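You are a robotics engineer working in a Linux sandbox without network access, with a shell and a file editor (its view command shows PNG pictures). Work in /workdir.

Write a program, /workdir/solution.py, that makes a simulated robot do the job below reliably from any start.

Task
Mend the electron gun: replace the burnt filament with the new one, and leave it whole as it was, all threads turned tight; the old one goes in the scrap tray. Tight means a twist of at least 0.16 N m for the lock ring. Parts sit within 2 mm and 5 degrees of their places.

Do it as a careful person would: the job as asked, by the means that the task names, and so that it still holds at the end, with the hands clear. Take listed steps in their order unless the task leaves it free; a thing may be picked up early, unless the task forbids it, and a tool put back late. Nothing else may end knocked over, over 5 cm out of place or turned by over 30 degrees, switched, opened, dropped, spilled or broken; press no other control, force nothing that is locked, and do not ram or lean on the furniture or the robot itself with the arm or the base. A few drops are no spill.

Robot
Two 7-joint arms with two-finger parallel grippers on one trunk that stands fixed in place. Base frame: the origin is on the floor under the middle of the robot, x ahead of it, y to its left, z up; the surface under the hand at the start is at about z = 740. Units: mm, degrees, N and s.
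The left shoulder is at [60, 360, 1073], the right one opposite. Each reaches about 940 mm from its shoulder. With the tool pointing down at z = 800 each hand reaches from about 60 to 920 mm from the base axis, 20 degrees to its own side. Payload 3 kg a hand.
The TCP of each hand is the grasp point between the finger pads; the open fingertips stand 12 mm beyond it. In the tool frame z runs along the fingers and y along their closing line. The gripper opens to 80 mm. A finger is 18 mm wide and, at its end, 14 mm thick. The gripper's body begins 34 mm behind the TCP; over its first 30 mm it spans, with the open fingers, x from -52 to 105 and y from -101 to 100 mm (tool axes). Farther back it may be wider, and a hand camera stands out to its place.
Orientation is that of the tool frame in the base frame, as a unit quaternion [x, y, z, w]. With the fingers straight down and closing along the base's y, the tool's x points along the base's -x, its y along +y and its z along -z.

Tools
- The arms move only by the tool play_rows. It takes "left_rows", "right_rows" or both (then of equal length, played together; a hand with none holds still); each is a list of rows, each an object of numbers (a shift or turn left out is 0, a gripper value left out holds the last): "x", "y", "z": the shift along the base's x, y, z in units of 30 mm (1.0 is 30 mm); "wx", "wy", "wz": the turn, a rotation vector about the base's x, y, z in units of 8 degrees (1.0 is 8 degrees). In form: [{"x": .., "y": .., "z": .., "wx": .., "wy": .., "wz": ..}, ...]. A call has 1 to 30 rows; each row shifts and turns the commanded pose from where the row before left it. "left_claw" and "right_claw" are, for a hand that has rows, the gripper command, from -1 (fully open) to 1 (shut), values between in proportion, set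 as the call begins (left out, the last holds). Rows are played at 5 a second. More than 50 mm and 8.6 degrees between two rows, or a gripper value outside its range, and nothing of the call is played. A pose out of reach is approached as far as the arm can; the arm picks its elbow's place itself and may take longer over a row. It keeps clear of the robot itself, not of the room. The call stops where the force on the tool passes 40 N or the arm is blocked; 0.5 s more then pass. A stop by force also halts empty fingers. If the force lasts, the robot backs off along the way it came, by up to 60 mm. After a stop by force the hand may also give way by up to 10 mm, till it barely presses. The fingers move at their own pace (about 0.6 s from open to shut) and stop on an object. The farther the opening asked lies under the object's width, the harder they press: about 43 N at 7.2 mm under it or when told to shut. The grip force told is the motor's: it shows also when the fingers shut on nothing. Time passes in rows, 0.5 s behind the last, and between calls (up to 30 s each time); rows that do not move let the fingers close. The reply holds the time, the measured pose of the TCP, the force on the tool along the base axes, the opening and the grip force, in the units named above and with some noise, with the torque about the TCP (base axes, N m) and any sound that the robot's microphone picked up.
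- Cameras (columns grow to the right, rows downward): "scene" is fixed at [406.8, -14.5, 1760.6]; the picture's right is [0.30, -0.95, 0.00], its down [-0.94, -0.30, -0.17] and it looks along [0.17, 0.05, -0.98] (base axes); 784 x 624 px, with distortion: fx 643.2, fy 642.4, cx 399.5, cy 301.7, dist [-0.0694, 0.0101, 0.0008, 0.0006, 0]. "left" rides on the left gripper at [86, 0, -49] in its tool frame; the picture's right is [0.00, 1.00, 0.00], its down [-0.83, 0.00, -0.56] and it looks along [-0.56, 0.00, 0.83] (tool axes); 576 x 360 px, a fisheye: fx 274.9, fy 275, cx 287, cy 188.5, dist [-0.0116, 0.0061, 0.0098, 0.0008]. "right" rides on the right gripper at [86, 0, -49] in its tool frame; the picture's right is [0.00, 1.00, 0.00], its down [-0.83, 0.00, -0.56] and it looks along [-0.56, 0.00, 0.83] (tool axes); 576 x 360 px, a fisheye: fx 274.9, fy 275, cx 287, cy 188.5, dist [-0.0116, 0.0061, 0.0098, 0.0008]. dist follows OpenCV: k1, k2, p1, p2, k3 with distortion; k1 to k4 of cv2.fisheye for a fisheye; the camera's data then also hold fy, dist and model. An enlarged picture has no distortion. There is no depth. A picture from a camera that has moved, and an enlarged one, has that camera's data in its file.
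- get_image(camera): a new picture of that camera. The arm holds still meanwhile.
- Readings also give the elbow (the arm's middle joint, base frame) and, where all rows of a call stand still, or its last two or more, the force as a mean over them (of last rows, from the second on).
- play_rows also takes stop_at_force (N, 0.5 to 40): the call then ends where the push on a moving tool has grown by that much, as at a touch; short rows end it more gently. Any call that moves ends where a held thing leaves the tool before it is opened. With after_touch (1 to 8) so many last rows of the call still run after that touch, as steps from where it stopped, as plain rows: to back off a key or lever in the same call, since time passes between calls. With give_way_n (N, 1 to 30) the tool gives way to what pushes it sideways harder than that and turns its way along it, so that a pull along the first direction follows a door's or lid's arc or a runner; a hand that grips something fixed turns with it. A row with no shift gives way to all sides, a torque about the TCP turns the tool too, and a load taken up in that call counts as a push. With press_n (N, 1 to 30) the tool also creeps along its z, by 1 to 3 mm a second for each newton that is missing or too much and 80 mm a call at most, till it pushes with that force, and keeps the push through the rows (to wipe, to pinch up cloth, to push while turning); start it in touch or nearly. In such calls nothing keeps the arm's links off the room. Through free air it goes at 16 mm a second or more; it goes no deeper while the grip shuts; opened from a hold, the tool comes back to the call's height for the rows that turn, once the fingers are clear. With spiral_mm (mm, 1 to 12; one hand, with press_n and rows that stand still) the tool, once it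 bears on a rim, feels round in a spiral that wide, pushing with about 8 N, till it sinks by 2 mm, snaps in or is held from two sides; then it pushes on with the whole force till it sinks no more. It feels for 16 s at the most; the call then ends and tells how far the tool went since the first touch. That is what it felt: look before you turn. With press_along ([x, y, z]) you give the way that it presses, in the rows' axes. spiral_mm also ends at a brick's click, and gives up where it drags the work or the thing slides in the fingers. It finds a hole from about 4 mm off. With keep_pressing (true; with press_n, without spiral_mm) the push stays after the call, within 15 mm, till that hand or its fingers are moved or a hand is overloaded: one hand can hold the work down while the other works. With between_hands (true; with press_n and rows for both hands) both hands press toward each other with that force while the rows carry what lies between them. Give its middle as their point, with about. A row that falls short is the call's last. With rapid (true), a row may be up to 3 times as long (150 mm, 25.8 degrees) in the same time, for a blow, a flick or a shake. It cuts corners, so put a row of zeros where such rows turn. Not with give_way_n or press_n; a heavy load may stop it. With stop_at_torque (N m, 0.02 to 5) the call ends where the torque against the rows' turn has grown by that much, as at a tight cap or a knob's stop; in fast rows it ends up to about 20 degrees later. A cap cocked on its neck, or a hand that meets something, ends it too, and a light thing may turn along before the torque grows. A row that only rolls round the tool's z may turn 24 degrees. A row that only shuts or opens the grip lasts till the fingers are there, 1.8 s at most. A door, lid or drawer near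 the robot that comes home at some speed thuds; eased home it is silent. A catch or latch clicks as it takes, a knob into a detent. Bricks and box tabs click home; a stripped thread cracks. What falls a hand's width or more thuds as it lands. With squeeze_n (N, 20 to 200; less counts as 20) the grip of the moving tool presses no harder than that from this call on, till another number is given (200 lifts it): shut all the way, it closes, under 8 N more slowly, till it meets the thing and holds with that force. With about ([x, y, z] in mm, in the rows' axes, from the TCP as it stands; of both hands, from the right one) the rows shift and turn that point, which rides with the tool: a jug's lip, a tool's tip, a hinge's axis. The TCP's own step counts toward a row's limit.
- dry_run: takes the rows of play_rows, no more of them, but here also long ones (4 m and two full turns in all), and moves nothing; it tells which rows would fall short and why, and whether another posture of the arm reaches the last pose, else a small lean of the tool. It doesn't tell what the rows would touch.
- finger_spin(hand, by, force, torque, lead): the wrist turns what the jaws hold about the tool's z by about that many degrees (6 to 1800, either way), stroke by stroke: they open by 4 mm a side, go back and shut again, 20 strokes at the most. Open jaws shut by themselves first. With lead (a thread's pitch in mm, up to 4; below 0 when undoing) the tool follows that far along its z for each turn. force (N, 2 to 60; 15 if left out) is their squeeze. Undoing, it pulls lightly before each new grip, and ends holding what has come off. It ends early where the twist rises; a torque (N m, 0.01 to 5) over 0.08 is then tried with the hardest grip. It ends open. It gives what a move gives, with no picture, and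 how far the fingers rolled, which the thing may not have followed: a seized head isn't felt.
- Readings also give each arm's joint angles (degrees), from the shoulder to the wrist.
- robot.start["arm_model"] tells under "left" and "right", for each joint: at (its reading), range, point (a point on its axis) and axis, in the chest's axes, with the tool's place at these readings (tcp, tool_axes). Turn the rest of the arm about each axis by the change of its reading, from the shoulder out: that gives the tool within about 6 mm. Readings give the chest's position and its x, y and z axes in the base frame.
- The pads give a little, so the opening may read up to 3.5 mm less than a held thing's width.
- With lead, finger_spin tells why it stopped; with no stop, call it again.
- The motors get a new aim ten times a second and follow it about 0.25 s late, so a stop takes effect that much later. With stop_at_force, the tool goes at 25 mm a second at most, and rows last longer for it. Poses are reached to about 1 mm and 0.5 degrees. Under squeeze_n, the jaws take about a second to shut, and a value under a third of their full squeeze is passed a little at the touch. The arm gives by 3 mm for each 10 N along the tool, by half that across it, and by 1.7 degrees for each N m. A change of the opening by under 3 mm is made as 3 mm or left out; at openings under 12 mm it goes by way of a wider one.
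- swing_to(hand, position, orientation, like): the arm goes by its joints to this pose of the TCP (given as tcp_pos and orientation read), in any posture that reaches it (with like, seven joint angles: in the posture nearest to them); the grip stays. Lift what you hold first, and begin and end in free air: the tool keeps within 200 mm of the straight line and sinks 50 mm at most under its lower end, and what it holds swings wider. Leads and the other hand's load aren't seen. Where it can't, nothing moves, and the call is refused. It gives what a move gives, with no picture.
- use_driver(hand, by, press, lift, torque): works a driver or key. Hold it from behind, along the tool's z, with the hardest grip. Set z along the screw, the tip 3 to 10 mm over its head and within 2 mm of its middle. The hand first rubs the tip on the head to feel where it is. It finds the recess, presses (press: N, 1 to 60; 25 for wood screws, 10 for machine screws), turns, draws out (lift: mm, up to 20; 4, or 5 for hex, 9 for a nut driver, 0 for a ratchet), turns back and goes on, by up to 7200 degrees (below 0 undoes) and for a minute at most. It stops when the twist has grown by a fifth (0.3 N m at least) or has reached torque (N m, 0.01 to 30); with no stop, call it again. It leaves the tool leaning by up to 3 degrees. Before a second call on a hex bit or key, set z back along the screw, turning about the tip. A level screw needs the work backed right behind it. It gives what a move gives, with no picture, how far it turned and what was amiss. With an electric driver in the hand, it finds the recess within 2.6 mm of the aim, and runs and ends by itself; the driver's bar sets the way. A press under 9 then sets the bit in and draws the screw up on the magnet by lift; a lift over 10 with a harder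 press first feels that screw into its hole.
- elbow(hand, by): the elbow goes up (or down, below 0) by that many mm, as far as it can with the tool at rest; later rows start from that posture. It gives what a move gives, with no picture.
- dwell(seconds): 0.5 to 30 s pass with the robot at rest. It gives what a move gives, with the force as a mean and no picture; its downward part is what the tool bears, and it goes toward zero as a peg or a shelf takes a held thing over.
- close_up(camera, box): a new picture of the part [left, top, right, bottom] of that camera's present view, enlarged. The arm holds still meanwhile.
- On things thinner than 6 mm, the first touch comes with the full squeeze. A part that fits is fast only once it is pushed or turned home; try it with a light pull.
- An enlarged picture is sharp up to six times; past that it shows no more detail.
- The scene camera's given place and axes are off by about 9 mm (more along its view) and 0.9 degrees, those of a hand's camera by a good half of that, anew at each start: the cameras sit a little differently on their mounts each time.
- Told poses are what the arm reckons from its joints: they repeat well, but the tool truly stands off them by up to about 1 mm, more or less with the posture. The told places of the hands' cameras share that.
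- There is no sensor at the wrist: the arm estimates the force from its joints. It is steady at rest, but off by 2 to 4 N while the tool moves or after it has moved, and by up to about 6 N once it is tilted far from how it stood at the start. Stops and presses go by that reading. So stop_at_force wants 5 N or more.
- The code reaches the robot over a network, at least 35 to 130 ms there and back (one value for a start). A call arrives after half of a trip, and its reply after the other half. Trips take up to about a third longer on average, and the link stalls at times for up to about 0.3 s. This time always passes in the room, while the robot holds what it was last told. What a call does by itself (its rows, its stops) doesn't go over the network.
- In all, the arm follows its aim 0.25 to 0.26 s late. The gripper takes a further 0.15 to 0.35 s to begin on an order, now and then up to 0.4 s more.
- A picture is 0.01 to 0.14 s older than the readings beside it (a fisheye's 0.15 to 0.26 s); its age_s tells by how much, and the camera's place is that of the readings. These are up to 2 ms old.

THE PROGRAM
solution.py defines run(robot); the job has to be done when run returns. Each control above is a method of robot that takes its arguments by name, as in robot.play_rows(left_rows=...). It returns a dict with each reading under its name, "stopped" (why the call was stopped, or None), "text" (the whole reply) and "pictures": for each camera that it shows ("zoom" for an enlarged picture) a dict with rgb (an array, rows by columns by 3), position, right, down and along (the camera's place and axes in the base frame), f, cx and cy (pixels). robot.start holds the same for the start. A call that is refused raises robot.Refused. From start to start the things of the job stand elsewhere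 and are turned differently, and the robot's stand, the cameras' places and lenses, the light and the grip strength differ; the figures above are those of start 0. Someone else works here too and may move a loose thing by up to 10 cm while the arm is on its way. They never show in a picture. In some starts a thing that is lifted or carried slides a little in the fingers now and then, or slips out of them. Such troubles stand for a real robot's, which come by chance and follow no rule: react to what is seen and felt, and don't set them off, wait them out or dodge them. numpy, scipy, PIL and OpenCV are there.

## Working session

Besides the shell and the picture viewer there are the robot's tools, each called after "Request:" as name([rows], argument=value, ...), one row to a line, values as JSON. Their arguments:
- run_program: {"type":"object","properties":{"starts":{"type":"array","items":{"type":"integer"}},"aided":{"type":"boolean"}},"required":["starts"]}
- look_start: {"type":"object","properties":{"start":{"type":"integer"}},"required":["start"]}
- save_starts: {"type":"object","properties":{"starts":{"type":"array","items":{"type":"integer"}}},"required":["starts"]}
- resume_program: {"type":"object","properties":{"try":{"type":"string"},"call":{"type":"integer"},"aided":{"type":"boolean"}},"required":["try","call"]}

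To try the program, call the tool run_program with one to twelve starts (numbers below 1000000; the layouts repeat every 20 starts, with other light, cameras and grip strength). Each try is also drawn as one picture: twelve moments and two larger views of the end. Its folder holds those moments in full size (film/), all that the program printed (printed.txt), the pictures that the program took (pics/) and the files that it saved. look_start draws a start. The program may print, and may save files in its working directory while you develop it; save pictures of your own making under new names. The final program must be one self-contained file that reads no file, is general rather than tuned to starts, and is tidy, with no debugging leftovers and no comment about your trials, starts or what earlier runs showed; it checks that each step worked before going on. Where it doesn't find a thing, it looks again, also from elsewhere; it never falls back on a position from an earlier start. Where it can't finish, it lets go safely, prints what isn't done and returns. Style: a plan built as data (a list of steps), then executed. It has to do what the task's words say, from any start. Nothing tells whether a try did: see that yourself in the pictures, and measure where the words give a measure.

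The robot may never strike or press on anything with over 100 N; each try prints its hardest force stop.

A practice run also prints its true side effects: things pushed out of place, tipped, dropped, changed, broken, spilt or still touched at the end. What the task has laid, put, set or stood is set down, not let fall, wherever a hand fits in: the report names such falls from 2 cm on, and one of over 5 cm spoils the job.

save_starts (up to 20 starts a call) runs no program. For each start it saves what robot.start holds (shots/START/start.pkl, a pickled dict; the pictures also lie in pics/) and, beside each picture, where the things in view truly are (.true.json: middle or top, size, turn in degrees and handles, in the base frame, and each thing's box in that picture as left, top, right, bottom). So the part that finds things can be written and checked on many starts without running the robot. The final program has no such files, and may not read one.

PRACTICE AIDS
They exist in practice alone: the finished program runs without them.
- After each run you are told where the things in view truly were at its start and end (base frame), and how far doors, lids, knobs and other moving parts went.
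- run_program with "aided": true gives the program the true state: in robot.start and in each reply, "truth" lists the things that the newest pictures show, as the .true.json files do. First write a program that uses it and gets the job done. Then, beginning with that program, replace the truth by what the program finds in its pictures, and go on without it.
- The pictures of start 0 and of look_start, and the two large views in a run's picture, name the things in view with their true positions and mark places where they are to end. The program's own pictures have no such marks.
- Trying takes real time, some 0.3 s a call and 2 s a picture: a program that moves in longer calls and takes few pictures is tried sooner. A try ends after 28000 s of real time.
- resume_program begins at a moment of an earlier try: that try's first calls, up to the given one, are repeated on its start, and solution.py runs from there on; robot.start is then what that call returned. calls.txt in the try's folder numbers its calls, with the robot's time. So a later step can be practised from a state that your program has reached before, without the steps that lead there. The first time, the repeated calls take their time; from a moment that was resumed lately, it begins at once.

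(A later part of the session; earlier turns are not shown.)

```bash
cd /workdir; wc -l src/*.py; cat build.sh; cat src/g_job.py
```

```text
  101 src/a_geom.py
  125 src/b_shape.py
  317 src/c_fit.py
   63 src/d_parts.py
  172 src/e_table.py
  216 src/f_arm.py
  523 src/g_job.py
   45 src/h_plan.py
 1562 total
#!/bin/bash
# build.sh -> core.py ; build.sh dev [extra.py] -> solution.py with hooks ; build.sh final -> solution.py
cd /workdir; cat src/[a-z]_*.py > core.py
[ "$1" = dev ] && cat core.py hooks.py $2 > solution.py
[ "$1" = final ] && cp core.py solution.py
python -c "import core"
# ---------------------------------------------------------------- the job

TABLE_GUESS = 740.0
OUTLOOKS = [(0, 0), (50, 80), (-50, -70)]
RULED_OUT = 1e4
SURE, FAIR, FAINT = 0.38, 0.33, 0.25    # shares of a drawing's edges that one picture, a pair, or a second look must show
HOVER = 45.0                # from so high over a grasp the part is looked at
YAWS = np.arange(0, 360, 15.0)
THREAD = 5.0                # the lock ring's way along its thread
BOUT = 700.0                # it is undone by so much at most, before it is looked at again
TWIST = 0.35                # N m, with a good margin over what counts as tight


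def leans(best, step):
    """Leans of the tool in even steps from the best one, as far as the hand may ever go."""
    return [lean for lean in best + step * np.arange(-80, 81) if -56 < lean < 37]


class Job:
    """What is known of the work, and the skills that change it."""

    def __init__(self, robot):
        readings = dict(robot.start)
        self.arms = [Arm(robot, hand, readings) for hand in HANDS]
        self.arm = self.fitter = self.arms[0]   # the arm at work, and the one that works on the gun
        self.table = self.socket = None
        self.poses = {}                         # of the parts that lie somewhere
        self.missing = {}                       # for each other part, the ground where it was last
        self.held = self.in_hand = None         # the part in the hand, and its pose in the tool's frame
        self.shares = {}                        # how well each part showed when it was last seen
        self.shunned = []                       # tool poses that have failed
        self.first = None                       # the first survey of the table
        self.outlook = OUTLOOKS[0]              # from where it was made
        self.attempt = 0                        # how often the present step has failed

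    # ------------------------------------------------------------ moving

    def ground(self, points, but=None):
        heights = self.table.ground(points)
        for part, pose in self.poses.items():
            if part is not but:
                hull, middle = pose(part.shape.hull), pose(part.shape.middle)
                over = apart(points, middle) < apart(hull, middle).max() + 2
                heights[over] = np.maximum(heights[over], hull[:, 2].max())
        return heights

    def sunk(self, tools, points, but=None):
        """For each pose of the tool, how deep some points that ride with it lie in the things around.
        A part that is astray may lie on top of any of them."""
        places = np.array([tool(points) for tool in tools])
        heights = self.ground(places.reshape(-1, 3), but).reshape(len(tools), -1) + 30 * bool(self.missing)
        return (heights - places[..., 2]).max(1)

    def choose(self, options, opening, but=None):
        """Of some (cost, tool pose) options, the best that has room and that the arm can take."""
        costs, tools = zip(*options)
        arm, costs = self.arm, np.array(costs, float)
        for points, margin, weight in ((finger_points(opening), 0.6, 10), (BODY_POINTS, 4, RULED_OUT),
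                                       (finger_points(opening + 10) * [1.5, 1, 1], 0, 0.3),
                                       (BODY_POINTS * [1.15, 1.15, 1], 4, 0.05)):
            costs += weight * np.ceil(2 * np.maximum(self.sunk(tools, points, but) + margin, 0)) / 2
        costs += [2 * max(12 - arm.spare_reach(tool), 0) + RULED_OUT * (arm.spare_reach(tool) < -10)
                  + np.interp(arm.spare_roll(tool), [-20, 5, 25, 90], [120, 20.7, 0.7, 0])
                  + 0.5 * max(10 - arm.wrist_bend(tool), 0) + 0.02 * tool.turn_to(arm.aim) for tool in tools]

        def like(pose, degrees):
            return np.array([tool.turn_to(pose) < degrees and apart(tool.p, pose.p) < 15 for tool in tools])

        for pose in self.shunned:
            costs += 20 * like(pose, 20)
        while costs.min() < RULED_OUT / 2:
            best = tools[costs.argmin()]
            if arm.can_reach(best):
                return best
            costs += RULED_OUT * like(best, 11)
        raise Trouble(f"the {arm.hand} hand finds no way there")

    def travel(self, goal, opening=None):
        """Goes to a pose, over the things between but no higher than it takes. While a part is
        astray or the tool leans, it goes slowly and stops at a touch."""
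        arm = self.arm
        points = [finger_points(arm.opening), finger_points(opening or arm.opening), BODY_POINTS]
        if self.held:
            points.append(self.in_hand(self.held.shape.hull))
        for floor in np.arange(self.table.z, HIGH, 8):
            up, over = (arm.pulled_in(Pose(level(pose.p, floor), pose.R)) if floor > pose.p[2] else pose
                        for pose in (arm.aim, goal))
            if self.sunk([up] + arm.leg(up, over, 20), np.concatenate(points)).max() < -10:
                break
        wary = bool(self.missing) or max(angle(pose.axis, -Z) for pose in (up, over)) > 8
        step = 30 if self.held or wary else 45
        poses = arm.leg(up, over, step, 4 if wary else 8)
        if up is not arm.aim:
            poses = arm.leg(arm.aim, up, step) + [up] + poses
        if over is not goal:
            poses += [over] + arm.leg(over, goal, step / 2)
        if arm.play(poses, settle=not self.held, opening=opening, **({"stop_at_force": 18} if wary else {})):
            self.shunned.append(goal)
            raise Trouble(f"the {arm.hand} arm touched something on its way")

    def use(self, arm):
        if arm is not self.arm or arm.contorted:
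            self.arm.withdraw()
            self.arm = arm

    def arm_for(self, place, wanted):
        if wanted.reaches(place):
            return wanted
        return min(self.arms, key=lambda arm: apart(arm.shoulder, place))

    # ------------------------------------------------------------ looking

    def survey(self):
        """Maps the table from above."""
        back, aside = self.outlook
        views = {}
        for arm in self.arms[::-1]:
            self.use(arm)
            arm.climb(HIGH)
            for x, y, lean in ((400, 120, -15), (560, 250, 0)):
                arm.move(Pose(np.array([x - back, 50 + arm.side * (y + aside), HIGH]), downward(0, lean)), 45, settle=True)
                if arm.mount is None:
                    arm.calibrate()
                arm.grip(30)
                views[arm, x] = arm.overview()
        survey = Survey(list(views.values()), self.table.z if self.table else TABLE_GUESS)
        self.table = Table(survey, self.socket.p if self.socket else survey.gun())
        for part, pose in self.poses.items():
            self.table.explain(pose(part.shape.middle), part.shape.size + 12)

    def close_up(self, point, radius, but=None):
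        screens = [(part.shape, pose) for part, pose in self.poses.items() if part is not but]
        screens += [(GUN, self.socket)] if self.socket else []
        return self.arm.close_up(point, radius, [screen for screen in screens if apart(screen[1].p, point) < 100])

    def two_views(self, point, radius, opening):
        """Close-ups of a point from two sides."""
        views = []
        for _ in range(2):
            options = []
            for R in (downward(yaw, lean) for yaw in YAWS for lean in (0, -20, 15)):
                for height in (55, 80, 110):
                    tool = Pose(point - height * R[:, 2], R)
                    sight = point + np.outer(np.arange(0.2, 1, 0.1), tool(self.arm.mount.p) - point)
                    cost = 0.2 * height + 0.3 * angle(R[:, 2], -Z) + 30 * (self.ground(sight) > sight[:, 2] + 10).any()
                    options.append((cost + sum(max(85 - tool.turn_to(view.tool), 0) for view in views), tool))
            self.travel(self.choose(options, opening + 10), opening)
            views.append(self.close_up(point, radius))
        return views

    def possible(self, part, pose):
        """Whether a part can lie so: on the table, on something low or on the gun, and not inside the gun."""
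        lowest = pose(part.shape.hull)[:, 2].min() - self.table.z
        if self.socket is None:
            return True
        body = self.socket.inverse()(pose(part.shape.body) + 2 * Z)
        highest = GUN_HEIGHT + 35 if apart(pose.p, self.socket.p) < 30 else 30
        return -3 < lowest < highest and GUN.inside(body).mean() < 0.05

    def accept(self, part, fit, views, least):
        """Notes where a part lies, if a fit is good enough."""
        if fit.share < least or not self.possible(part, fit.pose):
            return False
        pose = fit_spin(part.shape, fit.pose, views).pose if part.shape.rods else fit.pose
        if part is SPACER and pose.tilt > 90 or part is COVER and ends_mistaken(part.shape, pose, views):
            pose = pose @ Pose(Z * part.shape.top, turn(X, 180))
        self.poses[part], self.shares[part] = pose, fit.share
        self.missing.pop(part, None)
        self.table.explain(pose(part.shape.middle), part.shape.size + 12)
        return True

    def confirm(self, part):
        """Looks whether a part lies as it is thought to, and notes it as missing if not."""
        guess = self.poses[part]
        middle = guess(part.shape.middle)
        views = [self.close_up(middle, part.shape.size + 13, but=part)]
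        fit = fit_near(part.shape, guess, views)
        as_seen = part in self.shares and apart(fit.pose.p, guess.p) < 2 and angle(fit.pose.axis, guess.axis) < 4
        if self.accept(part, fit, views, FAINT if as_seen else SURE):
            return True
        del self.poses[part]
        self.missing[part] = level(middle, guess(part.shape.hull)[:, 2].min())
        return False

    def twin(self, part, fit, views):
        """Whether a fit for one filament shows the other."""
        if part.shape is not FILAMENT or not fit.shown:
            return False
        shade = np.mean([view.shade(FILAMENT, fit.pose) for view in views])
        other, unlike = (NEW_FILAMENT, shade > 0.6) if part is BURNT_FILAMENT else (BURNT_FILAMENT, shade < 0.45)
        return unlike or other in self.poses and np.linalg.norm(self.poses[other].p - fit.pose.p) < 12

    def examine(self, part, ground):
        """Looks for a part that lies any way up at some place."""
        self.use(self.arm_for(ground, self.arm))
        try:
            views = self.two_views(ground + Z * (part.shape.middle[2] + 6), part.shape.size + 22, part.opening)
        except Trouble as trouble:
            print(f"Looking for the {part.name}: {trouble}")
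            self.recover()
            return False
        fit = fit_any_way(part.shape, ground, views, lambda pose: self.possible(part, pose))
        return not self.twin(part, fit, views) and self.accept(part, fit, views, FAIR)

    def known_things(self):
        """Shapes and poses of the parts that lie somewhere, and of the gun's head as it was."""
        poses = [*self.poses.items(), *((part, self.seat(part)) for part in (RING, COVER))]
        return [(part.shape, pose) for part, pose in poses]

    def likely_places(self, part):
        """Where a missing part may lie: where it was last, where a survey shows it, or hidden by the gun."""
        last, on_gun = self.missing[part], [self.seat(part).p, level(self.socket.p, self.ground(self.socket.p[None])[0])]
        yield from on_gun * bool(apart(last, self.socket.p) < 50) + [last]
        self.survey()
        yield from map(self.table.floor, self.table.spots_since(self.first, part, self.known_things()))
        yield from self.table.spots_like(part, self.known_things())[:2] + on_gun
        stand = self.socket.p + np.r_[37 * ring_points(8), 66 * ring_points(12)]
        yield from map(self.table.floor, sorted(stand, key=lambda place: apart(place, last))[:10])

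    def search(self, part):
        for _ in range(2):
            tried = []
            for place in self.likely_places(part):
                new = all(np.linalg.norm(place - other) > 10 for other in tried)
                if new and any(arm.reaches(place, -60) for arm in self.arms):
                    if self.examine(part, place):
                        return
                    tried.append(place)
        raise Hopeless(f"the {part.name} is nowhere to be seen")

    def find(self, part):
        if part not in self.poses or not self.confirm(part):
            self.search(part)

    def check_grip(self):
        if self.arm.opening < 3:
            raise Trouble(f"the {self.held.name} has left the hand")

    def held_well(self):
        """Measures how the part sits in the hand, and tells whether it can go on the gun like that."""
        self.check_grip()
        part, arm = self.held, self.arm
        view = arm.close_up((arm.tcp @ self.in_hand)(part.shape.middle), part.shape.size + 12)
        view = view.within(view.tool)
        fit = fit_held(part.shape, self.in_hand, view)
        if fit.share < FAIR:
            return False
        self.in_hand = fit_spin(part.shape, fit.pose, [view]).pose if part.shape.rods else fit.pose
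        fingertips = self.in_hand.inverse()(finger_points(arm.opening))[:, 2].min()
        return (angle(self.in_hand.axis, -Z) < 8 and fingertips > 0.3 - part.spare
                and abs(arm.opening - part.width) < 4)

    def seat(self, part):
        return self.socket.shifted(Z * part.seat)

    def on_gun(self, part, over_seat):
        """Whether a part sits straight on the gun, at most so high over its seat."""
        pose, seat = self.poses[part], self.seat(part)
        return apart(pose.p, seat.p) < 2 and pose.tilt < 4 and -2 < pose.p[2] - seat.p[2] < over_seat

    def in_tray(self, part):
        if part not in self.poses:
            return False
        hull = self.poses[part](part.shape.hull)
        return self.table.over_tray(hull).max() < 2 and hull[:, 2].min() < self.table.z + TRAY_FLOOR + 5

    # ------------------------------------------------------------ handling

    def grasps(self, part):
        """Options to grip a part across its axis, as nearly from its top as can be."""
        pose = self.poses[part]
        if min(pose.tilt, 180 - pose.tilt) < 5:
            pins = heading(pose.R[:, 0]) if part.shape.rods else 0
            ways = [(pins + yaw, lean, 5 * (bool(part.shape.rods) and yaw % 180 not in (30, 150)))
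                    for yaw in YAWS for lean in leans(0, 5)]
        else:
            ways = [(heading(side * pose.axis), lean, 0) for side in (1, -1) for lean in leans(-side * pose.tilt, 2)]
            ways += [(heading(pose.axis) + yaw, lean, 80 + 40 * abs(np.sin(np.radians(yaw))))
                     for yaw in YAWS if 0 < abs(wrap(yaw, 180)) < 70 for lean in leans(0, 7)]
        for yaw, lean, cost in ways:
            R = downward(yaw, lean)
            askew = angle(-R[:, 2], pose.axis)
            for extra, (depth, raised) in enumerate(((part.depth, 0), (9, 0), (9, 1.5), (9, 3))):
                yield (cost + askew + 10 * (askew > 6) + 2.5 * extra,
                       Pose(pose(Z * part.band) - depth * R[:, 2] + raised * Z, R))

    def straddle(self, part):
        """Brings the open fingers round a part. Tells whether it was there."""
        arm = self.arm
        grasp = self.choose(self.grasps(part), part.opening, but=part)
        for _ in range(3):
            self.travel(grasp.shifted(Z * HOVER), part.opening)
            if not self.confirm(part):
                return False
            grasp = self.choose(self.grasps(part), part.opening, but=part)
            if grasp.turn_to(arm.aim) < 12:
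                break
        else:
            self.travel(grasp.shifted(Z * HOVER))
        arm.move(grasp.shifted(Z * 35))
        if arm.feel(grasp) and arm.tcp.p[2] > grasp.p[2] + 2.5:
            self.shunned.append(grasp)
            raise Trouble(f"the fingers met something beside the {part.name}")
        return True

    def unscrew(self, part):
        """Undoes a straddled part by one bout. Tells whether it is off its thread, and held."""
        arm = self.arm
        thread_left = max(self.seat(part).p[2] + THREAD - self.poses[part].p[2], 0)
        enough = 360 * thread_left / part.pitch + 300
        if "come off" in arm.spin(by=-min(enough, BOUT), force=25, lead=-part.pitch):
            return True
        if enough <= BOUT and arm.lifts():
            return True
        arm.grip(part.opening)
        return False

    def pick(self, part):
        arm = self.arm
        if not self.straddle(part):
            return
        in_hand = arm.tcp.inverse() @ self.poses[part]
        if part.pitch and apart(self.poses[part].p, self.socket.p) < 5 and not self.unscrew(part):
            return
        arm.grip(0)
        if not part.width - 5 < arm.opening < 2 * part.shape.radius + 3:
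            raise Trouble(f"the fingers missed the {part.name}")
        arm.rise(9, 3)
        del self.poses[part], self.shares[part]
        # The closing fingers have centred the part and squared it up.
        R = swing(in_hand.axis, in_hand.axis * [1, 0, 1]) @ in_hand.R
        self.held, self.in_hand = part, Pose(in_hand(Z * part.band) * [1, 0, 1] - R[:, 2] * part.band, R)
        arm.rise(max(self.sunk([arm.aim], self.in_hand(part.shape.hull))[0] + 18, 0), 8)

    def release(self):
        """Opens the fingers, backs off and looks how the part has settled."""
        self.check_grip()
        part, self.held = self.held, None
        self.poses[part] = self.arm.tcp @ self.in_hand
        self.arm.grip(part.opening)
        self.arm.rise(HOVER, 15, settle=True)
        self.find(part)

    def placings(self, place):
        """Options to stand the held part on some place: upright if it can be, else on its side."""
        hull, middle = self.in_hand(self.held.shape.hull), self.in_hand(self.held.shape.middle)
        axis = self.in_hand.axis
        for lean in leans(-np.degrees(np.arctan2(axis[0], -axis[2])), 3):
            R = downward(0, lean)
            tilt, depth = angle(R @ axis, Z), (hull @ R[2]).min()
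            for yaw in YAWS:
                R = downward(yaw, lean)
                # A part that will need another grip lies best across the arm's way to it.
                across = 10 * abs(np.cos(np.radians(yaw - heading(place - self.arm.shoulder))))
                yield tilt if tilt < 42 else 50 + abs(tilt - 90) + across, Pose(place - level(R @ middle, depth), R)

    def set_down(self, place, leeway=20.0):
        goal = self.choose(self.placings(place), self.held.opening)
        self.travel(goal.shifted(Z * 18))
        self.check_grip()
        if self.arm.feel(goal.shifted(-Z), 6) and self.arm.tcp.p[2] > goal.p[2] + leeway:
            self.shunned.append(goal)
            raise Trouble(f"the {self.held.name} touched something too early")
        self.release()

    def free_place(self, need, arms):
        """A place near the hand with so much free mat round it, well within reach of some arms."""
        distance = self.table.survey.distance
        room = np.minimum(self.table.room(), distance(self.socket.p) - 100)
        for part, pose in self.poses.items():
            room = np.minimum(room, distance(pose.p) - part.shape.size - 60 * (part is NEW_FILAMENT))
        for tool in self.shunned:
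            room = np.minimum(room, distance(tool.p))
        score = 10 * np.minimum(room, need) - distance(self.arm.tcp.p) - 10 * np.maximum(330 - Survey.PLACES[..., 0], 0)
        for arm in arms:
            score -= 10 * np.maximum(distance(arm.shoulder) - 780 + need, 0)
        return level(Survey.PLACES[np.unravel_index(score.argmax(), score.shape)], self.table.z)

    def fetch(self, part, arm, upright):
        """Gets a part into some hand: by way of the table if it has to change hands or be turned up."""
        for _ in range(14):
            if not self.held:
                if part not in self.poses:
                    self.search(part)
                at_gun = apart(self.poses[part].p, self.socket.p) < 20
                self.use(self.fitter if at_gun else self.arm_for(self.poses[part].p, arm))
                self.pick(part)
                continue
            well = self.held_well()
            if self.arm is arm and (well or not upright):
                return
            self.set_down(self.free_place(80 if well else 130, {self.arm, arm}))
        raise Trouble(f"the {part.name} cannot be got into the hand the right way up")

    # ------------------------------------------------------------ the steps

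    def find_things(self):
        self.socket, self.poses = None, {}
        self.arm.withdraw()
        self.outlook = OUTLOOKS[self.attempt % len(OUTLOOKS)]
        self.survey()
        gun = self.table.survey.gun()
        self.fitter = self.arm_for(gun, self.arms[0])
        self.use(self.fitter)
        self.poses[COVER] = Pose(gun + Z * (GUN_HEIGHT + COVER.seat))
        self.travel(self.choose(self.grasps(COVER), COVER.opening, but=COVER).shifted(Z * HOVER), COVER.opening)
        if not self.confirm(COVER) and not self.examine(COVER, self.missing[COVER]):
            raise Trouble("the gun is not where it seemed to be")
        self.socket = Pose(self.poses[COVER].p - Z * COVER.seat)
        self.table.survey.z = self.socket.p[2] - GUN_HEIGHT
        self.table = Table(self.table.survey, self.socket.p)
        self.first = self.table.survey
        places = self.table.spots_like(NEW_FILAMENT, self.known_things())
        if not places:
            raise Trouble("the new filament is not in sight")
        self.poses[NEW_FILAMENT] = Pose(places[0] - Z * FILAMENT.hull[:, 2].min())
        self.poses.update({part: self.seat(part) for part in (BURNT_FILAMENT, SPACER, CUP, RING)})

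    def lay_aside(self, part):
        self.fetch(part, self.fitter, upright=False)
        self.set_down(self.free_place(60, {self.arm}))
        if apart(self.poses[part].p, self.socket.p) < 70:
            raise Trouble(f"the {part.name} is still at the gun")

    def look_at_tray(self):
        self.travel(Pose(self.table.tray.p + [-25, 0, 140], downward(0)))
        self.arm.rise(0, settle=True)
        self.table.tray = Survey([self.arm.overview()], self.table.z).tray()

    def scrap(self, part):
        if self.attempt > 3 and self.in_tray(part):
            return
        self.fetch(part, self.arm_for(self.table.tray.p, self.fitter), upright=False)
        self.look_at_tray()
        self.set_down(self.table.tray(TRAY_FLOOR * Z), leeway=8)
        self.look_at_tray()
        if not self.in_tray(part):
            raise Trouble(f"the {part.name} does not lie in the tray")

    def find_socket(self):
        self.use(self.fitter)
        views = self.two_views(self.socket.p, 34, NEW_FILAMENT.opening)
        for view in views:
            del view.screens[1:]
        top = fit_near(SOCKET, self.socket, views)
        holes = fit_spin(SOCKET, Pose(top.pose.p), views)
        if min(top.share, holes.share) < FAIR:
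            raise Trouble("the socket's holes are not to be seen")
        pose = refine(SOCKET, holes.pose, views, [1, 1, 1, 0.01, 0.01, 3], details=True)
        self.socket = Pose(pose.p, turn(Z, heading(pose.R[:, 0])))

    def seatings(self, part):
        for spin in (0, 180) if part.shape.rods else YAWS:
            yield 0, Pose(self.seat(part).p, self.socket.R @ turn(Z, spin)) @ self.in_hand.inverse()

    def put_on(self, part):
        self.fetch(part, self.fitter, upright=True)
        arm = self.arm
        goal = self.choose(self.seatings(part), part.opening)
        clear = Z * (self.sunk([goal], self.in_hand(np.r_[part.shape.hull, [[0, 0, 0]]]))[0] + 12)
        self.travel(goal.shifted(clear))
        if not self.held_well():
            raise Trouble(f"the {part.name} has shifted in the hand")
        goal = self.choose(self.seatings(part), part.opening)
        self.travel(goal.shifted(clear))
        for aside in (np.zeros(3), *(1.3 * ring_points(6)[[0, 3, 1, 4, 2, 5]])):
            arm.play([Pose(level(goal.p + aside, arm.aim.p[2]), goal.R)])
            arm.feel(goal.shifted(aside - 2 * Z), 7)
            self.check_grip()
            if arm.tcp.p[2] - goal.p[2] < part.entry:
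                break
            arm.rise(4)
        else:
            raise Trouble(f"the {part.name} does not go on")
        self.release()
        if not self.on_gun(part, part.entry if part.pitch else 1.5):
            raise Trouble(f"the {part.name} does not sit in its place")

    def tighten(self, part):
        if self.held or part not in self.poses or not self.on_gun(part, part.entry):
            self.put_on(part)
        if not self.straddle(part):
            raise Trouble(f"the {part.name} is not on the gun")
        stops = []
        while len(stops) < 5 and sum(stops[-2:]) < 2:
            stops.append("rose to the torque" in self.arm.spin(by=1800, force=20, lead=part.pitch, torque=TWIST))
        self.arm.grip(part.opening)
        self.arm.rise(HOVER, 15, settle=True)
        self.find(part)
        if not self.on_gun(part, 1.5):
            self.pick(part)
            raise Trouble(f"the {part.name} has not gone down its thread")
        if not stops[-1]:
            raise Trouble(f"the {part.name} is not tight")

    def stand_clear(self):
        for arm in self.arms:
            arm.withdraw()

    # ------------------------------------------------------------ mishaps

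    def recover(self):
        """Backs off after a mishap, and notes a part that has left the hand."""
        arm = self.arm
        if self.held and arm.opening < 3:
            part, self.held = self.held, None
            self.missing[part] = self.table.floor(arm.tcp.p)
        if arm.squeezing and not self.held:
            arm.grip(min(arm.opening + 14, 80))
        arm.climb(min(arm.aim.p[2] + 35, HIGH), 4)

    def let_go(self):
        """Leaves the work safely: what is held is set down, and the hands go clear."""
        for _ in range(3):
            try:
                self.recover()
                if self.held:
                    self.set_down(self.free_place(60, {self.arm}))
                return self.stand_clear()
            except Trouble as trouble:
                print(f"While letting go: {trouble}")
```

```bash
cd /workdir; cat src/h_plan.py src/f_arm.py
```

```text
# ---------------------------------------------------------------- the plan

PLAN = [
    ("find the gun, the scrap tray and the new filament", Job.find_things),
    ("take off the dust cover", Job.lay_aside, COVER),
    ("unscrew the lock ring and take it off", Job.lay_aside, RING),
    ("take off the grid cup", Job.lay_aside, CUP),
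    ("take off the spacer ring", Job.lay_aside, SPACER),
    ("put the burnt filament in the scrap tray", Job.scrap, BURNT_FILAMENT),
    ("find the holes of the socket", Job.find_socket),
    ("plug in the new filament", Job.put_on, NEW_FILAMENT),
    ("put back the spacer ring", Job.put_on, SPACER),
    ("put back the grid cup", Job.put_on, CUP),
    ("put back the lock ring", Job.put_on, RING),
    ("turn the lock ring tight", Job.tighten, RING),
    ("put back the dust cover", Job.put_on, COVER),
    ("take the hands clear", Job.stand_clear),
]
ATTEMPTS = 7


def carry_out(job, words, skill, *parts):
    """Tries a step until its own checks pass."""
    for job.attempt in range(ATTEMPTS):
        try:
            if job.attempt:
                job.recover()
            skill(job, *parts)
            job.shunned.clear()
            return True
        except Trouble as trouble:
            print(f"Trying to {words}: {trouble}")
            if isinstance(trouble, Hopeless):
                break
    return False


def run(robot):
    job = Job(robot)
    for index, step in enumerate(PLAN):
        if not carry_out(job, *step):
            job.let_go()
            print("Not done: " + "; ".join(words for words, *_ in PLAN[index:]))
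            return
        print(f"Done: {step[0]}")
# ---------------------------------------------------------------- the arms

HIGH = 1080.0               # the TCP's height for moves over everything
UPPER_ARM, FOREARM, FOREARM_KINK, WRIST_OFFSET, WRIST = 326.6, 392.8, 12.1, 88.0, 207.0
ROLL_MIDDLE, ROLL_RANGE = -45.0, 164.0


def finger_points(opening):
    return np.array([(x, side * (opening / 2 + y), z) for side in (-1, 1) for x in (-9, 0, 9)
                     for y, z in ((0, 12), (7, 12), (14, 12), (0, -5), (18, -5), (28, -18))])


BODY_POINTS = np.concatenate(
    [[(x, y, -34) for x in np.linspace(-52, 105, 9) for y in np.linspace(-101, 101, 11) if x < 55 or abs(y) < 65]]
    + [ring_points(12) * 70 - Z * z for z in (110, 170, 230)])


def told_camera(picture):
    axes = np.array([picture["right"], picture["down"], picture["along"]]).T
    return Pose(np.array(picture["position"], float), Rotation.from_matrix(axes).as_matrix())


def row_between(a, b):
    step = np.r_[(b.p - a.p) / 30, rotvec(b.R @ a.R.T) / 8]
    return dict(zip(("x", "y", "z", "wx", "wy", "wz"), step.tolist()))


class Arm:
    """One arm with its camera. aim is the pose that it was last sent to."""

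    def __init__(self, robot, hand, readings):
        self.robot, self.hand, self.readings = robot, hand, readings
        self.side = 1 if hand == "left" else -1
        self.shoulder = np.add(readings["chest position"], readings["arm_model"][hand]["point"][1])
        self.rest = Pose(np.array([380, 520 * self.side, HIGH]), downward(0))
        self.aim, self.easy_joints = self.tcp, self.joints
        self.lens = readings["pictures"][hand]
        self.told_mount = self.tcp.inverse() @ told_camera(self.lens)
        self.mount = None

    @property
    def tcp(self):
        return Pose(np.array(self.readings[self.hand + "_tcp_pos"], float),
                    Rotation.from_quat(self.readings[self.hand + "_orientation"]).as_matrix())

    @property
    def opening(self):
        return self.readings[self.hand + "_gripper_width"]

    @property
    def squeezing(self):
        return self.readings[self.hand + "_grasp_force"] > 3

    @property
    def joints(self):
        return np.array(self.readings[self.hand + "_joint angles"], float)

    def call(self, control, **arguments):
        try:
            reply = getattr(self.robot, control)(**arguments)
        except self.robot.Refused as refusal:
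            raise Trouble(f"{control} was refused: {refusal}") from refusal
        self.readings.update(reply)
        return reply

    def bearing(self, pose):
        return heading(pose.p - WRIST * pose.axis - self.shoulder)

    def spare_reach(self, pose):
        """How much farther the arm could stretch at a pose."""
        span = pose.p - WRIST * pose.axis - self.shoulder
        along = span @ pose.axis
        return UPPER_ARM + FOREARM - np.hypot(along, np.linalg.norm(span - along * pose.axis) - WRIST_OFFSET)

    def pulled_in(self, pose):
        """A pose in free air, moved toward the shoulder until the arm can take it."""
        inward = unit(level(self.shoulder - pose.p, 0))
        poses = [pose.shifted(by * inward) for by in range(0, 300, 4)]
        return next((pose for pose in poses if self.spare_reach(pose) > 6), pose)

    def wrist_bend(self, pose):
        """About how far the wrist is bent down from the forearm at a pose; below 0 it is apt to flip."""
        span = pose.p - WRIST * pose.axis - self.shoulder
        out = unit(level(span, 0))
        span = span - WRIST_OFFSET * out
        length = np.linalg.norm(span)
        corner = np.arccos(np.clip((length**2 + FOREARM**2 - UPPER_ARM**2) / (2 * length * FOREARM), -1, 1))
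        dip = corner + np.radians(FOREARM_KINK) - np.arcsin(span[2] / length)
        return np.degrees(np.arcsin(-pose.axis @ (np.sin(dip) * out + np.cos(dip) * Z)))

    @property
    def contorted(self):
        return np.abs(self.joints[0:5:2]).max() > 110

    def reaches(self, place, spare=15):
        return self.spare_reach(Pose(place + 15 * Z, downward(0))) > spare

    def spare_roll(self, pose):
        """About how far the last joint is from its limits at a pose."""
        roll = self.side * (heading(pose.R[:, 1]) - 90 - self.bearing(pose))
        return ROLL_RANGE - abs(wrap(roll - ROLL_MIDDLE))

    def leg(self, start, goal, step, turn_step=8.0):
        """Evenly spaced poses up to a goal, rolling the way round that the last joint allows."""
        lean = swing(start.axis, goal.axis)
        twist = rotvec((lean @ start.R).T @ goal.R)[2]
        roll = self.joints[6] - ROLL_MIDDLE - self.side * (twist + wrap(self.bearing(goal) - self.bearing(start)))
        twist += self.side * (roll - wrap(roll))
        turned = np.hypot(angle(start.axis, goal.axis), twist)
        count = max(1, int(np.ceil(max(np.linalg.norm(goal.p - start.p) / step, turned / turn_step))))
        return [Pose(start.p + t * (goal.p - start.p), turn(rotvec(lean), t) @ start.R @ turn(Z, t * twist))
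                for t in np.arange(1, count + 1) / count]

    def can_reach(self, goal):
        """Whether the arm can come down to a pose from above, and back up from it."""
        above = goal.shifted(Z * 45)
        upright = self.pulled_in(Pose(above.p + Z * 45, swing(goal.axis, -Z) @ goal.R))
        poses = [self.aim] + self.leg(self.aim, above, 150, 30) + [goal, above, upright]
        reply = self.robot.dry_run(**{self.hand + "_rows": list(map(row_between, poses, poses[1:]))})
        return "every row is in reach" in reply["text"]

    def play(self, poses, settle=False, opening=None, **options):
        """Moves through some poses. Tells whether a touch that was asked for ended the move."""
        if opening is not None:
            options[self.hand + "_claw"] = 1 - opening / 40
        poses = poses + poses[-1:] * 2 * settle
        rows = list(map(row_between, [self.aim] + poses, poses))
        for first in range(0, len(rows), 30):
            stopped = self.call("play_rows", **{self.hand + "_rows": rows[first:first + 30]}, **options)["stopped"]
            if stopped:
                self.aim = self.tcp
                if "as much as was asked" in stopped:
                    return True
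                raise Trouble(stopped)
        goal, reached = poses[-1], self.tcp
        lag, twist = reached.p - goal.p, rotvec(reached.R @ goal.R.T)
        if np.linalg.norm(lag) > 6 or np.linalg.norm(twist) > 4:
            self.aim = reached
            raise Trouble(f"the {self.hand} hand fell short of its aim")
        self.aim = Pose(goal.p + 0.3 * lag, turn(twist, 0.3) @ goal.R)
        return False

    def move(self, goal, step=40.0, **options):
        return self.play(self.leg(self.aim, goal, step), **options)

    def rise(self, by, step=20.0, **options):
        return self.move(self.aim.shifted(Z * by), step, **options)

    def climb(self, z, step=45.0):
        """Rises to some height, and draws in as far as that takes."""
        if z > self.aim.p[2] + 2:
            top = Pose(level(self.aim.p, z), self.aim.R)
            self.play([self.pulled_in(pose) for pose in self.leg(self.aim, top, step)])

    def withdraw(self):
        """Goes up and aside to its resting place, and into an easy posture."""
        try:
            if np.linalg.norm(self.aim.p - self.rest.p) > 10:
                self.climb(HIGH)
                self.move(self.rest, 45)
        except Trouble:
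            if self.aim.p[2] < HIGH - 60:
                raise
        if self.contorted or np.linalg.norm(self.aim.p - self.rest.p) > 10:
            self.call("swing_to", hand=self.hand, position=self.rest.p.tolist(), like=self.easy_joints.tolist(),
                      orientation=Rotation.from_matrix(self.rest.R).as_quat().tolist())
            self.aim = self.tcp

    def feel(self, goal, force=8.0):
        """Moves slowly, and slower yet at the end, until it is at a goal or touches something."""
        way = goal.p - self.aim.p
        near = goal.shifted(-unit(way) * min(8, np.linalg.norm(way)))
        return self.play(self.leg(self.aim, near, 4) + self.leg(near, goal, 1.2), stop_at_force=force)

    def grip(self, opening):
        self.play([self.aim], opening=opening, squeeze_n=40)

    def lifts(self):
        """Shuts the fingers, and tells whether what they hold follows a light pull."""
        self.grip(0)
        z = self.tcp.p[2]
        self.rise(3, 0.5, settle=True)
        return self.tcp.p[2] > z + 1.2

    def spin(self, **arguments):
        """Turns what lies between the fingers, and tells why that stopped."""
        stopped = self.call("finger_spin", hand=self.hand, **arguments)["stopped"]
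        self.aim = self.tcp
        return stopped or ""

    def view(self, picture, screens=()):
        tool = told_camera(picture) @ self.told_mount.inverse()
        return View(picture, tool @ (self.mount or self.told_mount), [(Pads(self.opening), tool), *screens])

    def overview(self):
        return self.view(self.call("get_image", camera=self.hand)["pictures"][self.hand])

    def close_up(self, point, radius, screens=()):
        whole = View(self.lens, self.tcp @ (self.mount or self.told_mount))
        size = np.array(whole.rgb.shape[1::-1])
        half = np.clip(radius * whole.scale(point), 48, size[1] / 2)
        centre = np.clip(whole.pixels(point), half, size - half)
        reply = self.call("close_up", camera=self.hand, box=np.r_[centre - half, centre + half].tolist())
        return self.view(reply["pictures"]["zoom"], screens)

    def calibrate(self):
        """Finds how the camera sits on the tool; what two openings of the fingers tell has to agree."""
        fits = []
        for opening in (44, 30):
            self.grip(opening)
            view = self.close_up(self.tcp.p, opening / 2 + 29)
            fits.append(fit_mount(view.picture, view.tool.inverse() @ view.camera, self.opening))
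        if min(fit.share for fit in fits) < 0.5 or np.linalg.norm(fits[0].pose.p - fits[1].pose.p) > 2:
            raise Trouble(f"the {self.hand} camera does not show its finger pads clearly")
        self.mount = fits[1].pose
```

```bash
cd /workdir; cat src/a_geom.py src/b_shape.py src/d_parts.py
```

```text
"""Mends the electron gun: strips it, exchanges the filament and builds it up again.

Units are mm, degrees, N and s. Whatever is gripped is first found in pictures of the hand cameras,
by laying its drawing over the edges seen; the cameras are calibrated on their own finger pads.
"""
from dataclasses import dataclass, field

import cv2
import numpy as np
from scipy import ndimage
from scipy.spatial.transform import Rotation

X, Y, Z = np.eye(3)
HANDS = ("right", "left")


class Trouble(Exception):
    """An attempt went wrong, and another one may do better."""


class Hopeless(Trouble):
    """No further attempt will do better."""


# ---------------------------------------------------------------- geometry

def unit(v):
    return v / (np.linalg.norm(v, axis=-1, keepdims=True) + 1e-12)


def turn(axis, degrees):
    return Rotation.from_rotvec(np.radians(degrees) * np.asarray(axis, float)).as_matrix()


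def rotvec(R):
    return Rotation.from_matrix(R).as_rotvec(degrees=True)


def angle(a, b):
    return np.degrees(np.arctan2(np.linalg.norm(np.cross(a, b)), np.dot(a, b)))


def swing(a, b):
    """The least rotation that takes direction a to direction b."""
    axis = np.cross(a, b)
    if np.linalg.norm(axis) < 1e-9:
        axis = np.cross(a, X if abs(a[0]) < 0.9 else Y)
    return turn(unit(axis), angle(a, b))


def heading(v):
    return np.degrees(np.arctan2(v[1], v[0]))


def wrap(degrees, period=360.0):
    return (degrees + period / 2) % period - period / 2


def downward(yaw, lean=0.0):
    """Tool axes with the fingers down; a lean above 0 lowers the camera's side."""
    return turn(Z, yaw) @ turn(Y, 180 - lean)


def apart(a, b):
    """The distance between two places as seen from above."""
    return np.linalg.norm(a[..., :2] - b[..., :2], axis=-1)


def level(p, z):
    return np.array([p[0], p[1], z], float)


@dataclass
class Pose:
    p: np.ndarray
    R: np.ndarray = field(default_factory=lambda: np.eye(3))

    def __matmul__(self, other):
        return Pose(self.p + self.R @ other.p, self.R @ other.R)

    def __call__(self, points):
        return np.asarray(points) @ self.R.T + self.p

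    def inverse(self):
        return Pose(-self.R.T @ self.p, self.R.T)

    def turn_to(self, other):
        return np.degrees(np.arccos(np.clip((np.sum(self.R * other.R) - 1) / 2, -1, 1)))

    def shifted(self, by):
        return Pose(self.p + by, self.R)

    @property
    def axis(self):
        return self.R[:, 2]

    @property
    def tilt(self):
        return angle(self.axis, Z)


# ---------------------------------------------------------------- drawings

class Turned:
    """A turned part. Its outline is a counterclockwise list of (radius, height) corners; rods are
    (x, radius, from height, to height) and bores (x, radius, height), both along its axis."""

    CELL = 0.1

    def __init__(self, outline, rods=(), bores=()):
        self.outline = np.array(outline, float)
        self.rods = [(X * x, Turned([(0, low), (r, low), (r, high), (0, high)])) for x, r, low, high in rods]
        self.bores = bores
        self.radius, self.top = self.outline.max(0)
        self.bottom = self.outline[:, 1].min()
        self.middle = np.array([0, 0, (self.top + self.bottom) / 2])
        self.size = np.hypot(self.radius, (self.top - self.bottom) / 2)
        corners = np.round((self.outline - [0, self.bottom]) / self.CELL).astype(np.int32) + 5
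        solid = cv2.fillPoly(np.zeros(corners.max(0)[::-1] + 6, np.uint8), [corners], 1)
        solid[:, :5] = solid[:, 5:6]
        self.solid = cv2.erode(solid, np.ones((3, 3), np.uint8)) > 0
        rim = ring_points(24)
        self.body = np.concatenate([rim * r + Z * z for r, z in self.outline])
        self.hull = np.concatenate([self.body] + [rim[::6] * r + [x, 0, z] for x, r, *ends in rods for z in ends])

    def inside(self, points):
        r = np.hypot(points[..., 0], points[..., 1]) / self.CELL + 5.5
        z = (points[..., 2] - self.bottom) / self.CELL + 5.5
        rows, columns = self.solid.shape
        return self.solid[np.clip(z, 0, rows - 1).astype(int), np.minimum(r, columns - 1).astype(int)]

    def hides(self, points, eye):
        steps = np.r_[0.3:2:0.3, 2:2 * self.size:1.0]
        return self.inside(points[:, None] + unit(eye - points)[:, None] * steps[:, None]).any(1)

    def body_edges(self, eye, pitch):
        """Points, tangents and weights of the corners and limbs that face an eye."""
        found = []
        sides = unit(np.roll(self.outline, -1, 0) - self.outline)
        normals = np.c_[sides[:, 1], -sides[:, 0]]
        for i, (r, z) in enumerate(self.outline):
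            if r > 0:
                out = ring_points(max(8, int(2 * np.pi * r / pitch)))
                points = out * r + Z * z
                sight = unit(eye - points)
                flat = np.c_[(sight * out).sum(1), sight[:, 2]]
                before, after = flat @ normals[i - 1], flat @ normals[i]
                outline = before * after < 0
                weight = np.where(outline, 1.0, 0.5)
                seen = np.maximum(before, after) > 0
                found.append((points[seen], np.cross(Z, out)[seen], weight[seen]))
            r2, z2 = self.outline[(i + 1) % len(self.outline)]
            if z2 - z > 2 and r > 0 and r2 == r:
                found += limbs(r, z, z2, eye, pitch)
        return found

    def detail_edges(self, eye, pitch):
        """The same for the rods and bores, which show how the part is turned."""
        found = []
        for place, rod in self.rods:
            found += [(points + place, *rest) for points, *rest in rod.body_edges(eye - place, pitch / 2)]
        for x, r, z in self.bores:
            out = ring_points(max(8, int(4 * np.pi * r / pitch)))
            found.append((out * r + [x, 0, z], np.cross(Z, out), np.ones(len(out))))
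        return found

    def edges(self, eye, pitch, body=True, details=False):
        found = (self.body_edges(eye, pitch) if body else []) + (self.detail_edges(eye, pitch) if details else [])
        if not found:
            return np.zeros((0, 3)), np.zeros((0, 3)), np.zeros(0)
        points, tangents, weights = map(np.concatenate, zip(*found))
        seen = ~self.hides(points, eye)
        return points[seen], tangents[seen], weights[seen]


def ring_points(count):
    a = (np.arange(count) + 0.5) * 2 * np.pi / count
    return np.c_[np.cos(a), np.sin(a), 0 * a]


def line_points(a, b, pitch):
    a, b = np.array(a, float), np.array(b, float)
    count = max(2, int(np.linalg.norm(b - a) / pitch))
    points = a + np.outer((np.arange(count) + 0.5) / count, b - a)
    return points, np.tile(unit(b - a), (count, 1)), np.ones(count)


def limbs(radius, low, high, eye, pitch):
    """The two lines along which an upright cylinder ends, as an eye sees it."""
    toward = level(eye, 0)
    distance = np.linalg.norm(toward)
    if distance < 1.5 * radius:
        return []
    spread = np.degrees(np.arccos(radius / distance))
    feet = [turn(Z, side * spread) @ toward * radius / distance for side in (-1, 1)]
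    return [line_points(foot + Z * low, foot + Z * high, pitch) for foot in feet]


class Pads:
    """The finger pads at some opening, in the tool's frame."""

    FRONT, BACK, TOP, THICK = 8.4, -8.4, -5.0, 9.4
    TIP = (6.0, 12.0)
    SEAT = Pose(np.array([0.75, 0, -0.45]), turn(Y, -0.5))
    middle = np.zeros(3)

    def __init__(self, opening):
        self.half = opening / 2

    def edges(self, eye, pitch, **_):
        lines = []
        for side in (-1, 1):
            inner, outer = side * self.half, side * (self.half + self.THICK)
            for x, z in (self.TIP, (self.FRONT, self.TOP), (self.BACK, self.TOP)):
                lines.append(line_points([x, inner + side, z], [x, inner + 7 * side, z], pitch))
            lines.append(line_points([self.FRONT, outer, self.TOP + 1], [self.FRONT, outer, self.TOP + 13], pitch))
        return tuple(map(np.concatenate, zip(*lines)))

    def hides(self, points, eye):
        trace = points[:, None] + unit(eye - points)[:, None] * np.arange(0, 40, 0.8)[:, None]
        x, y, z = np.abs(trace[..., 0]), np.abs(trace[..., 1]) - self.half, trace[..., 2]
        pad = (y > -0.4) & (y < 15) & (z < self.TIP[1] + 0.5) & (z > self.TOP - 0.5)
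        shank = (y > 7) & (y < 35) & (z < self.TOP)
        return ((x < self.FRONT + 0.6) & (pad | shank)).any(1)


# ---------------------------------------------------------------- the parts

@dataclass(frozen=True)
class Colour:
    """Bounds on how much brighter, warmer and greener than the mat a thing looks, as log ratios."""
    bright: tuple
    warm: tuple
    green: tuple

    def matches(self, tints):
        low, high = np.array([self.bright, self.warm, self.green]).T
        return ((tints > low) & (tints < high)).all(-1)


MAT = Colour((-0.9, 0.5), (-0.2, 0.12), (-0.08, 0.08))
RED = Colour((-2.0, 0.5), (0.7, 4.0), (-2.0, -0.2))
YELLOW = Colour((-1.6, 0.8), (0.55, 4.0), (0.12, 2.0))
BLUE = Colour((-1.5, 0.5), (-3.0, -0.25), (-1.0, -0.08))
PALE = Colour((-0.35, 1.0), (0.12, 0.6), (-0.12, 0.12))
GREY = Colour((-0.8, 1.0), (0.1, 0.6), (-0.12, 0.12))
DARK = Colour((-3.0, -0.6), (0.0, 1.0), (-0.2, 0.25))


@dataclass(frozen=True, eq=False)
class Part:
    name: str
    shape: Turned
    colour: Colour
    seat: float             # height of its foot over the socket when it is home
    entry: float            # from this height over its seat on, the gun guides it
    band: float             # height over its foot at which it is gripped
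    width: float            # its diameter there
    depth: float            # how far beyond the TCP that band is held
    spare: float = 0.0      # how far the fingertips may pass its foot on the gun
    pitch: float = 0.0      # of its thread

    @property
    def opening(self):
        return 2 * self.shape.radius + 14


GUN_HEIGHT = 84.0           # from the table to the socket
GUN = Turned([(0, -74), (50, -74), (50, -60.5), (21, -60.5), (21, 0), (0, 0)])
SOCKET = Turned([(0, -1), (22, -1), (21.3, 0), (0, 0)], bores=[(-5.5, 2.6, 0), (5.5, 2.6, 0)])
FILAMENT = Turned([(0, 0), (13.5, 0), (14, 0.5), (14, 8.4), (13.4, 9), (10, 9), (10, 12), (9, 13), (0, 13)],
                  rods=[(-5.5, 1.2, -7, 0), (5.5, 1.2, -7, 0), (-3.4, 0.9, 13, 18.8), (3.4, 0.9, 13, 18.8)])

NEW_FILAMENT = Part("new filament", FILAMENT, PALE, seat=0, entry=6.5, band=4.5, width=28, depth=9)
BURNT_FILAMENT = Part("burnt filament", FILAMENT, DARK, seat=0, entry=6.5, band=4.5, width=28, depth=9)
SPACER = Part("spacer ring",
              Turned([(11.3, 0), (15.2, 0), (16, 0.8), (16, 8.2), (15.2, 9), (11.3, 9), (10.5, 8.2), (10.5, 0.8)]),
              YELLOW, seat=9, entry=2.5, band=4.5, width=32, depth=8.5, spare=7)
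CUP = Part("grid cup",
           Turned([(17, 0), (22, 0), (22, 2.8), (19, 2.8), (19, 25), (18.2, 26), (0.9, 31), (0.9, 29), (17, 24)]),
           GREY, seat=0, entry=7, band=14, width=38, depth=6)
RING = Part("lock ring",
            Turned([(23.6, 0), (26, 0), (27, 0.6), (27, 14.4), (26, 16), (19.75, 16), (19.75, 12.5), (23.6, 12.5)]),
            YELLOW, seat=-9, entry=7, band=8, width=54, depth=5.5, spare=10, pitch=1.5)
COVER = Part("dust cover",
             Turned([(20, 0), (22.5, 0), (22.5, 27.5), (21, 29), (0, 29), (0, 26.5), (20, 26.5)]),
             RED, seat=7, entry=8, band=14, width=45, depth=4)
```

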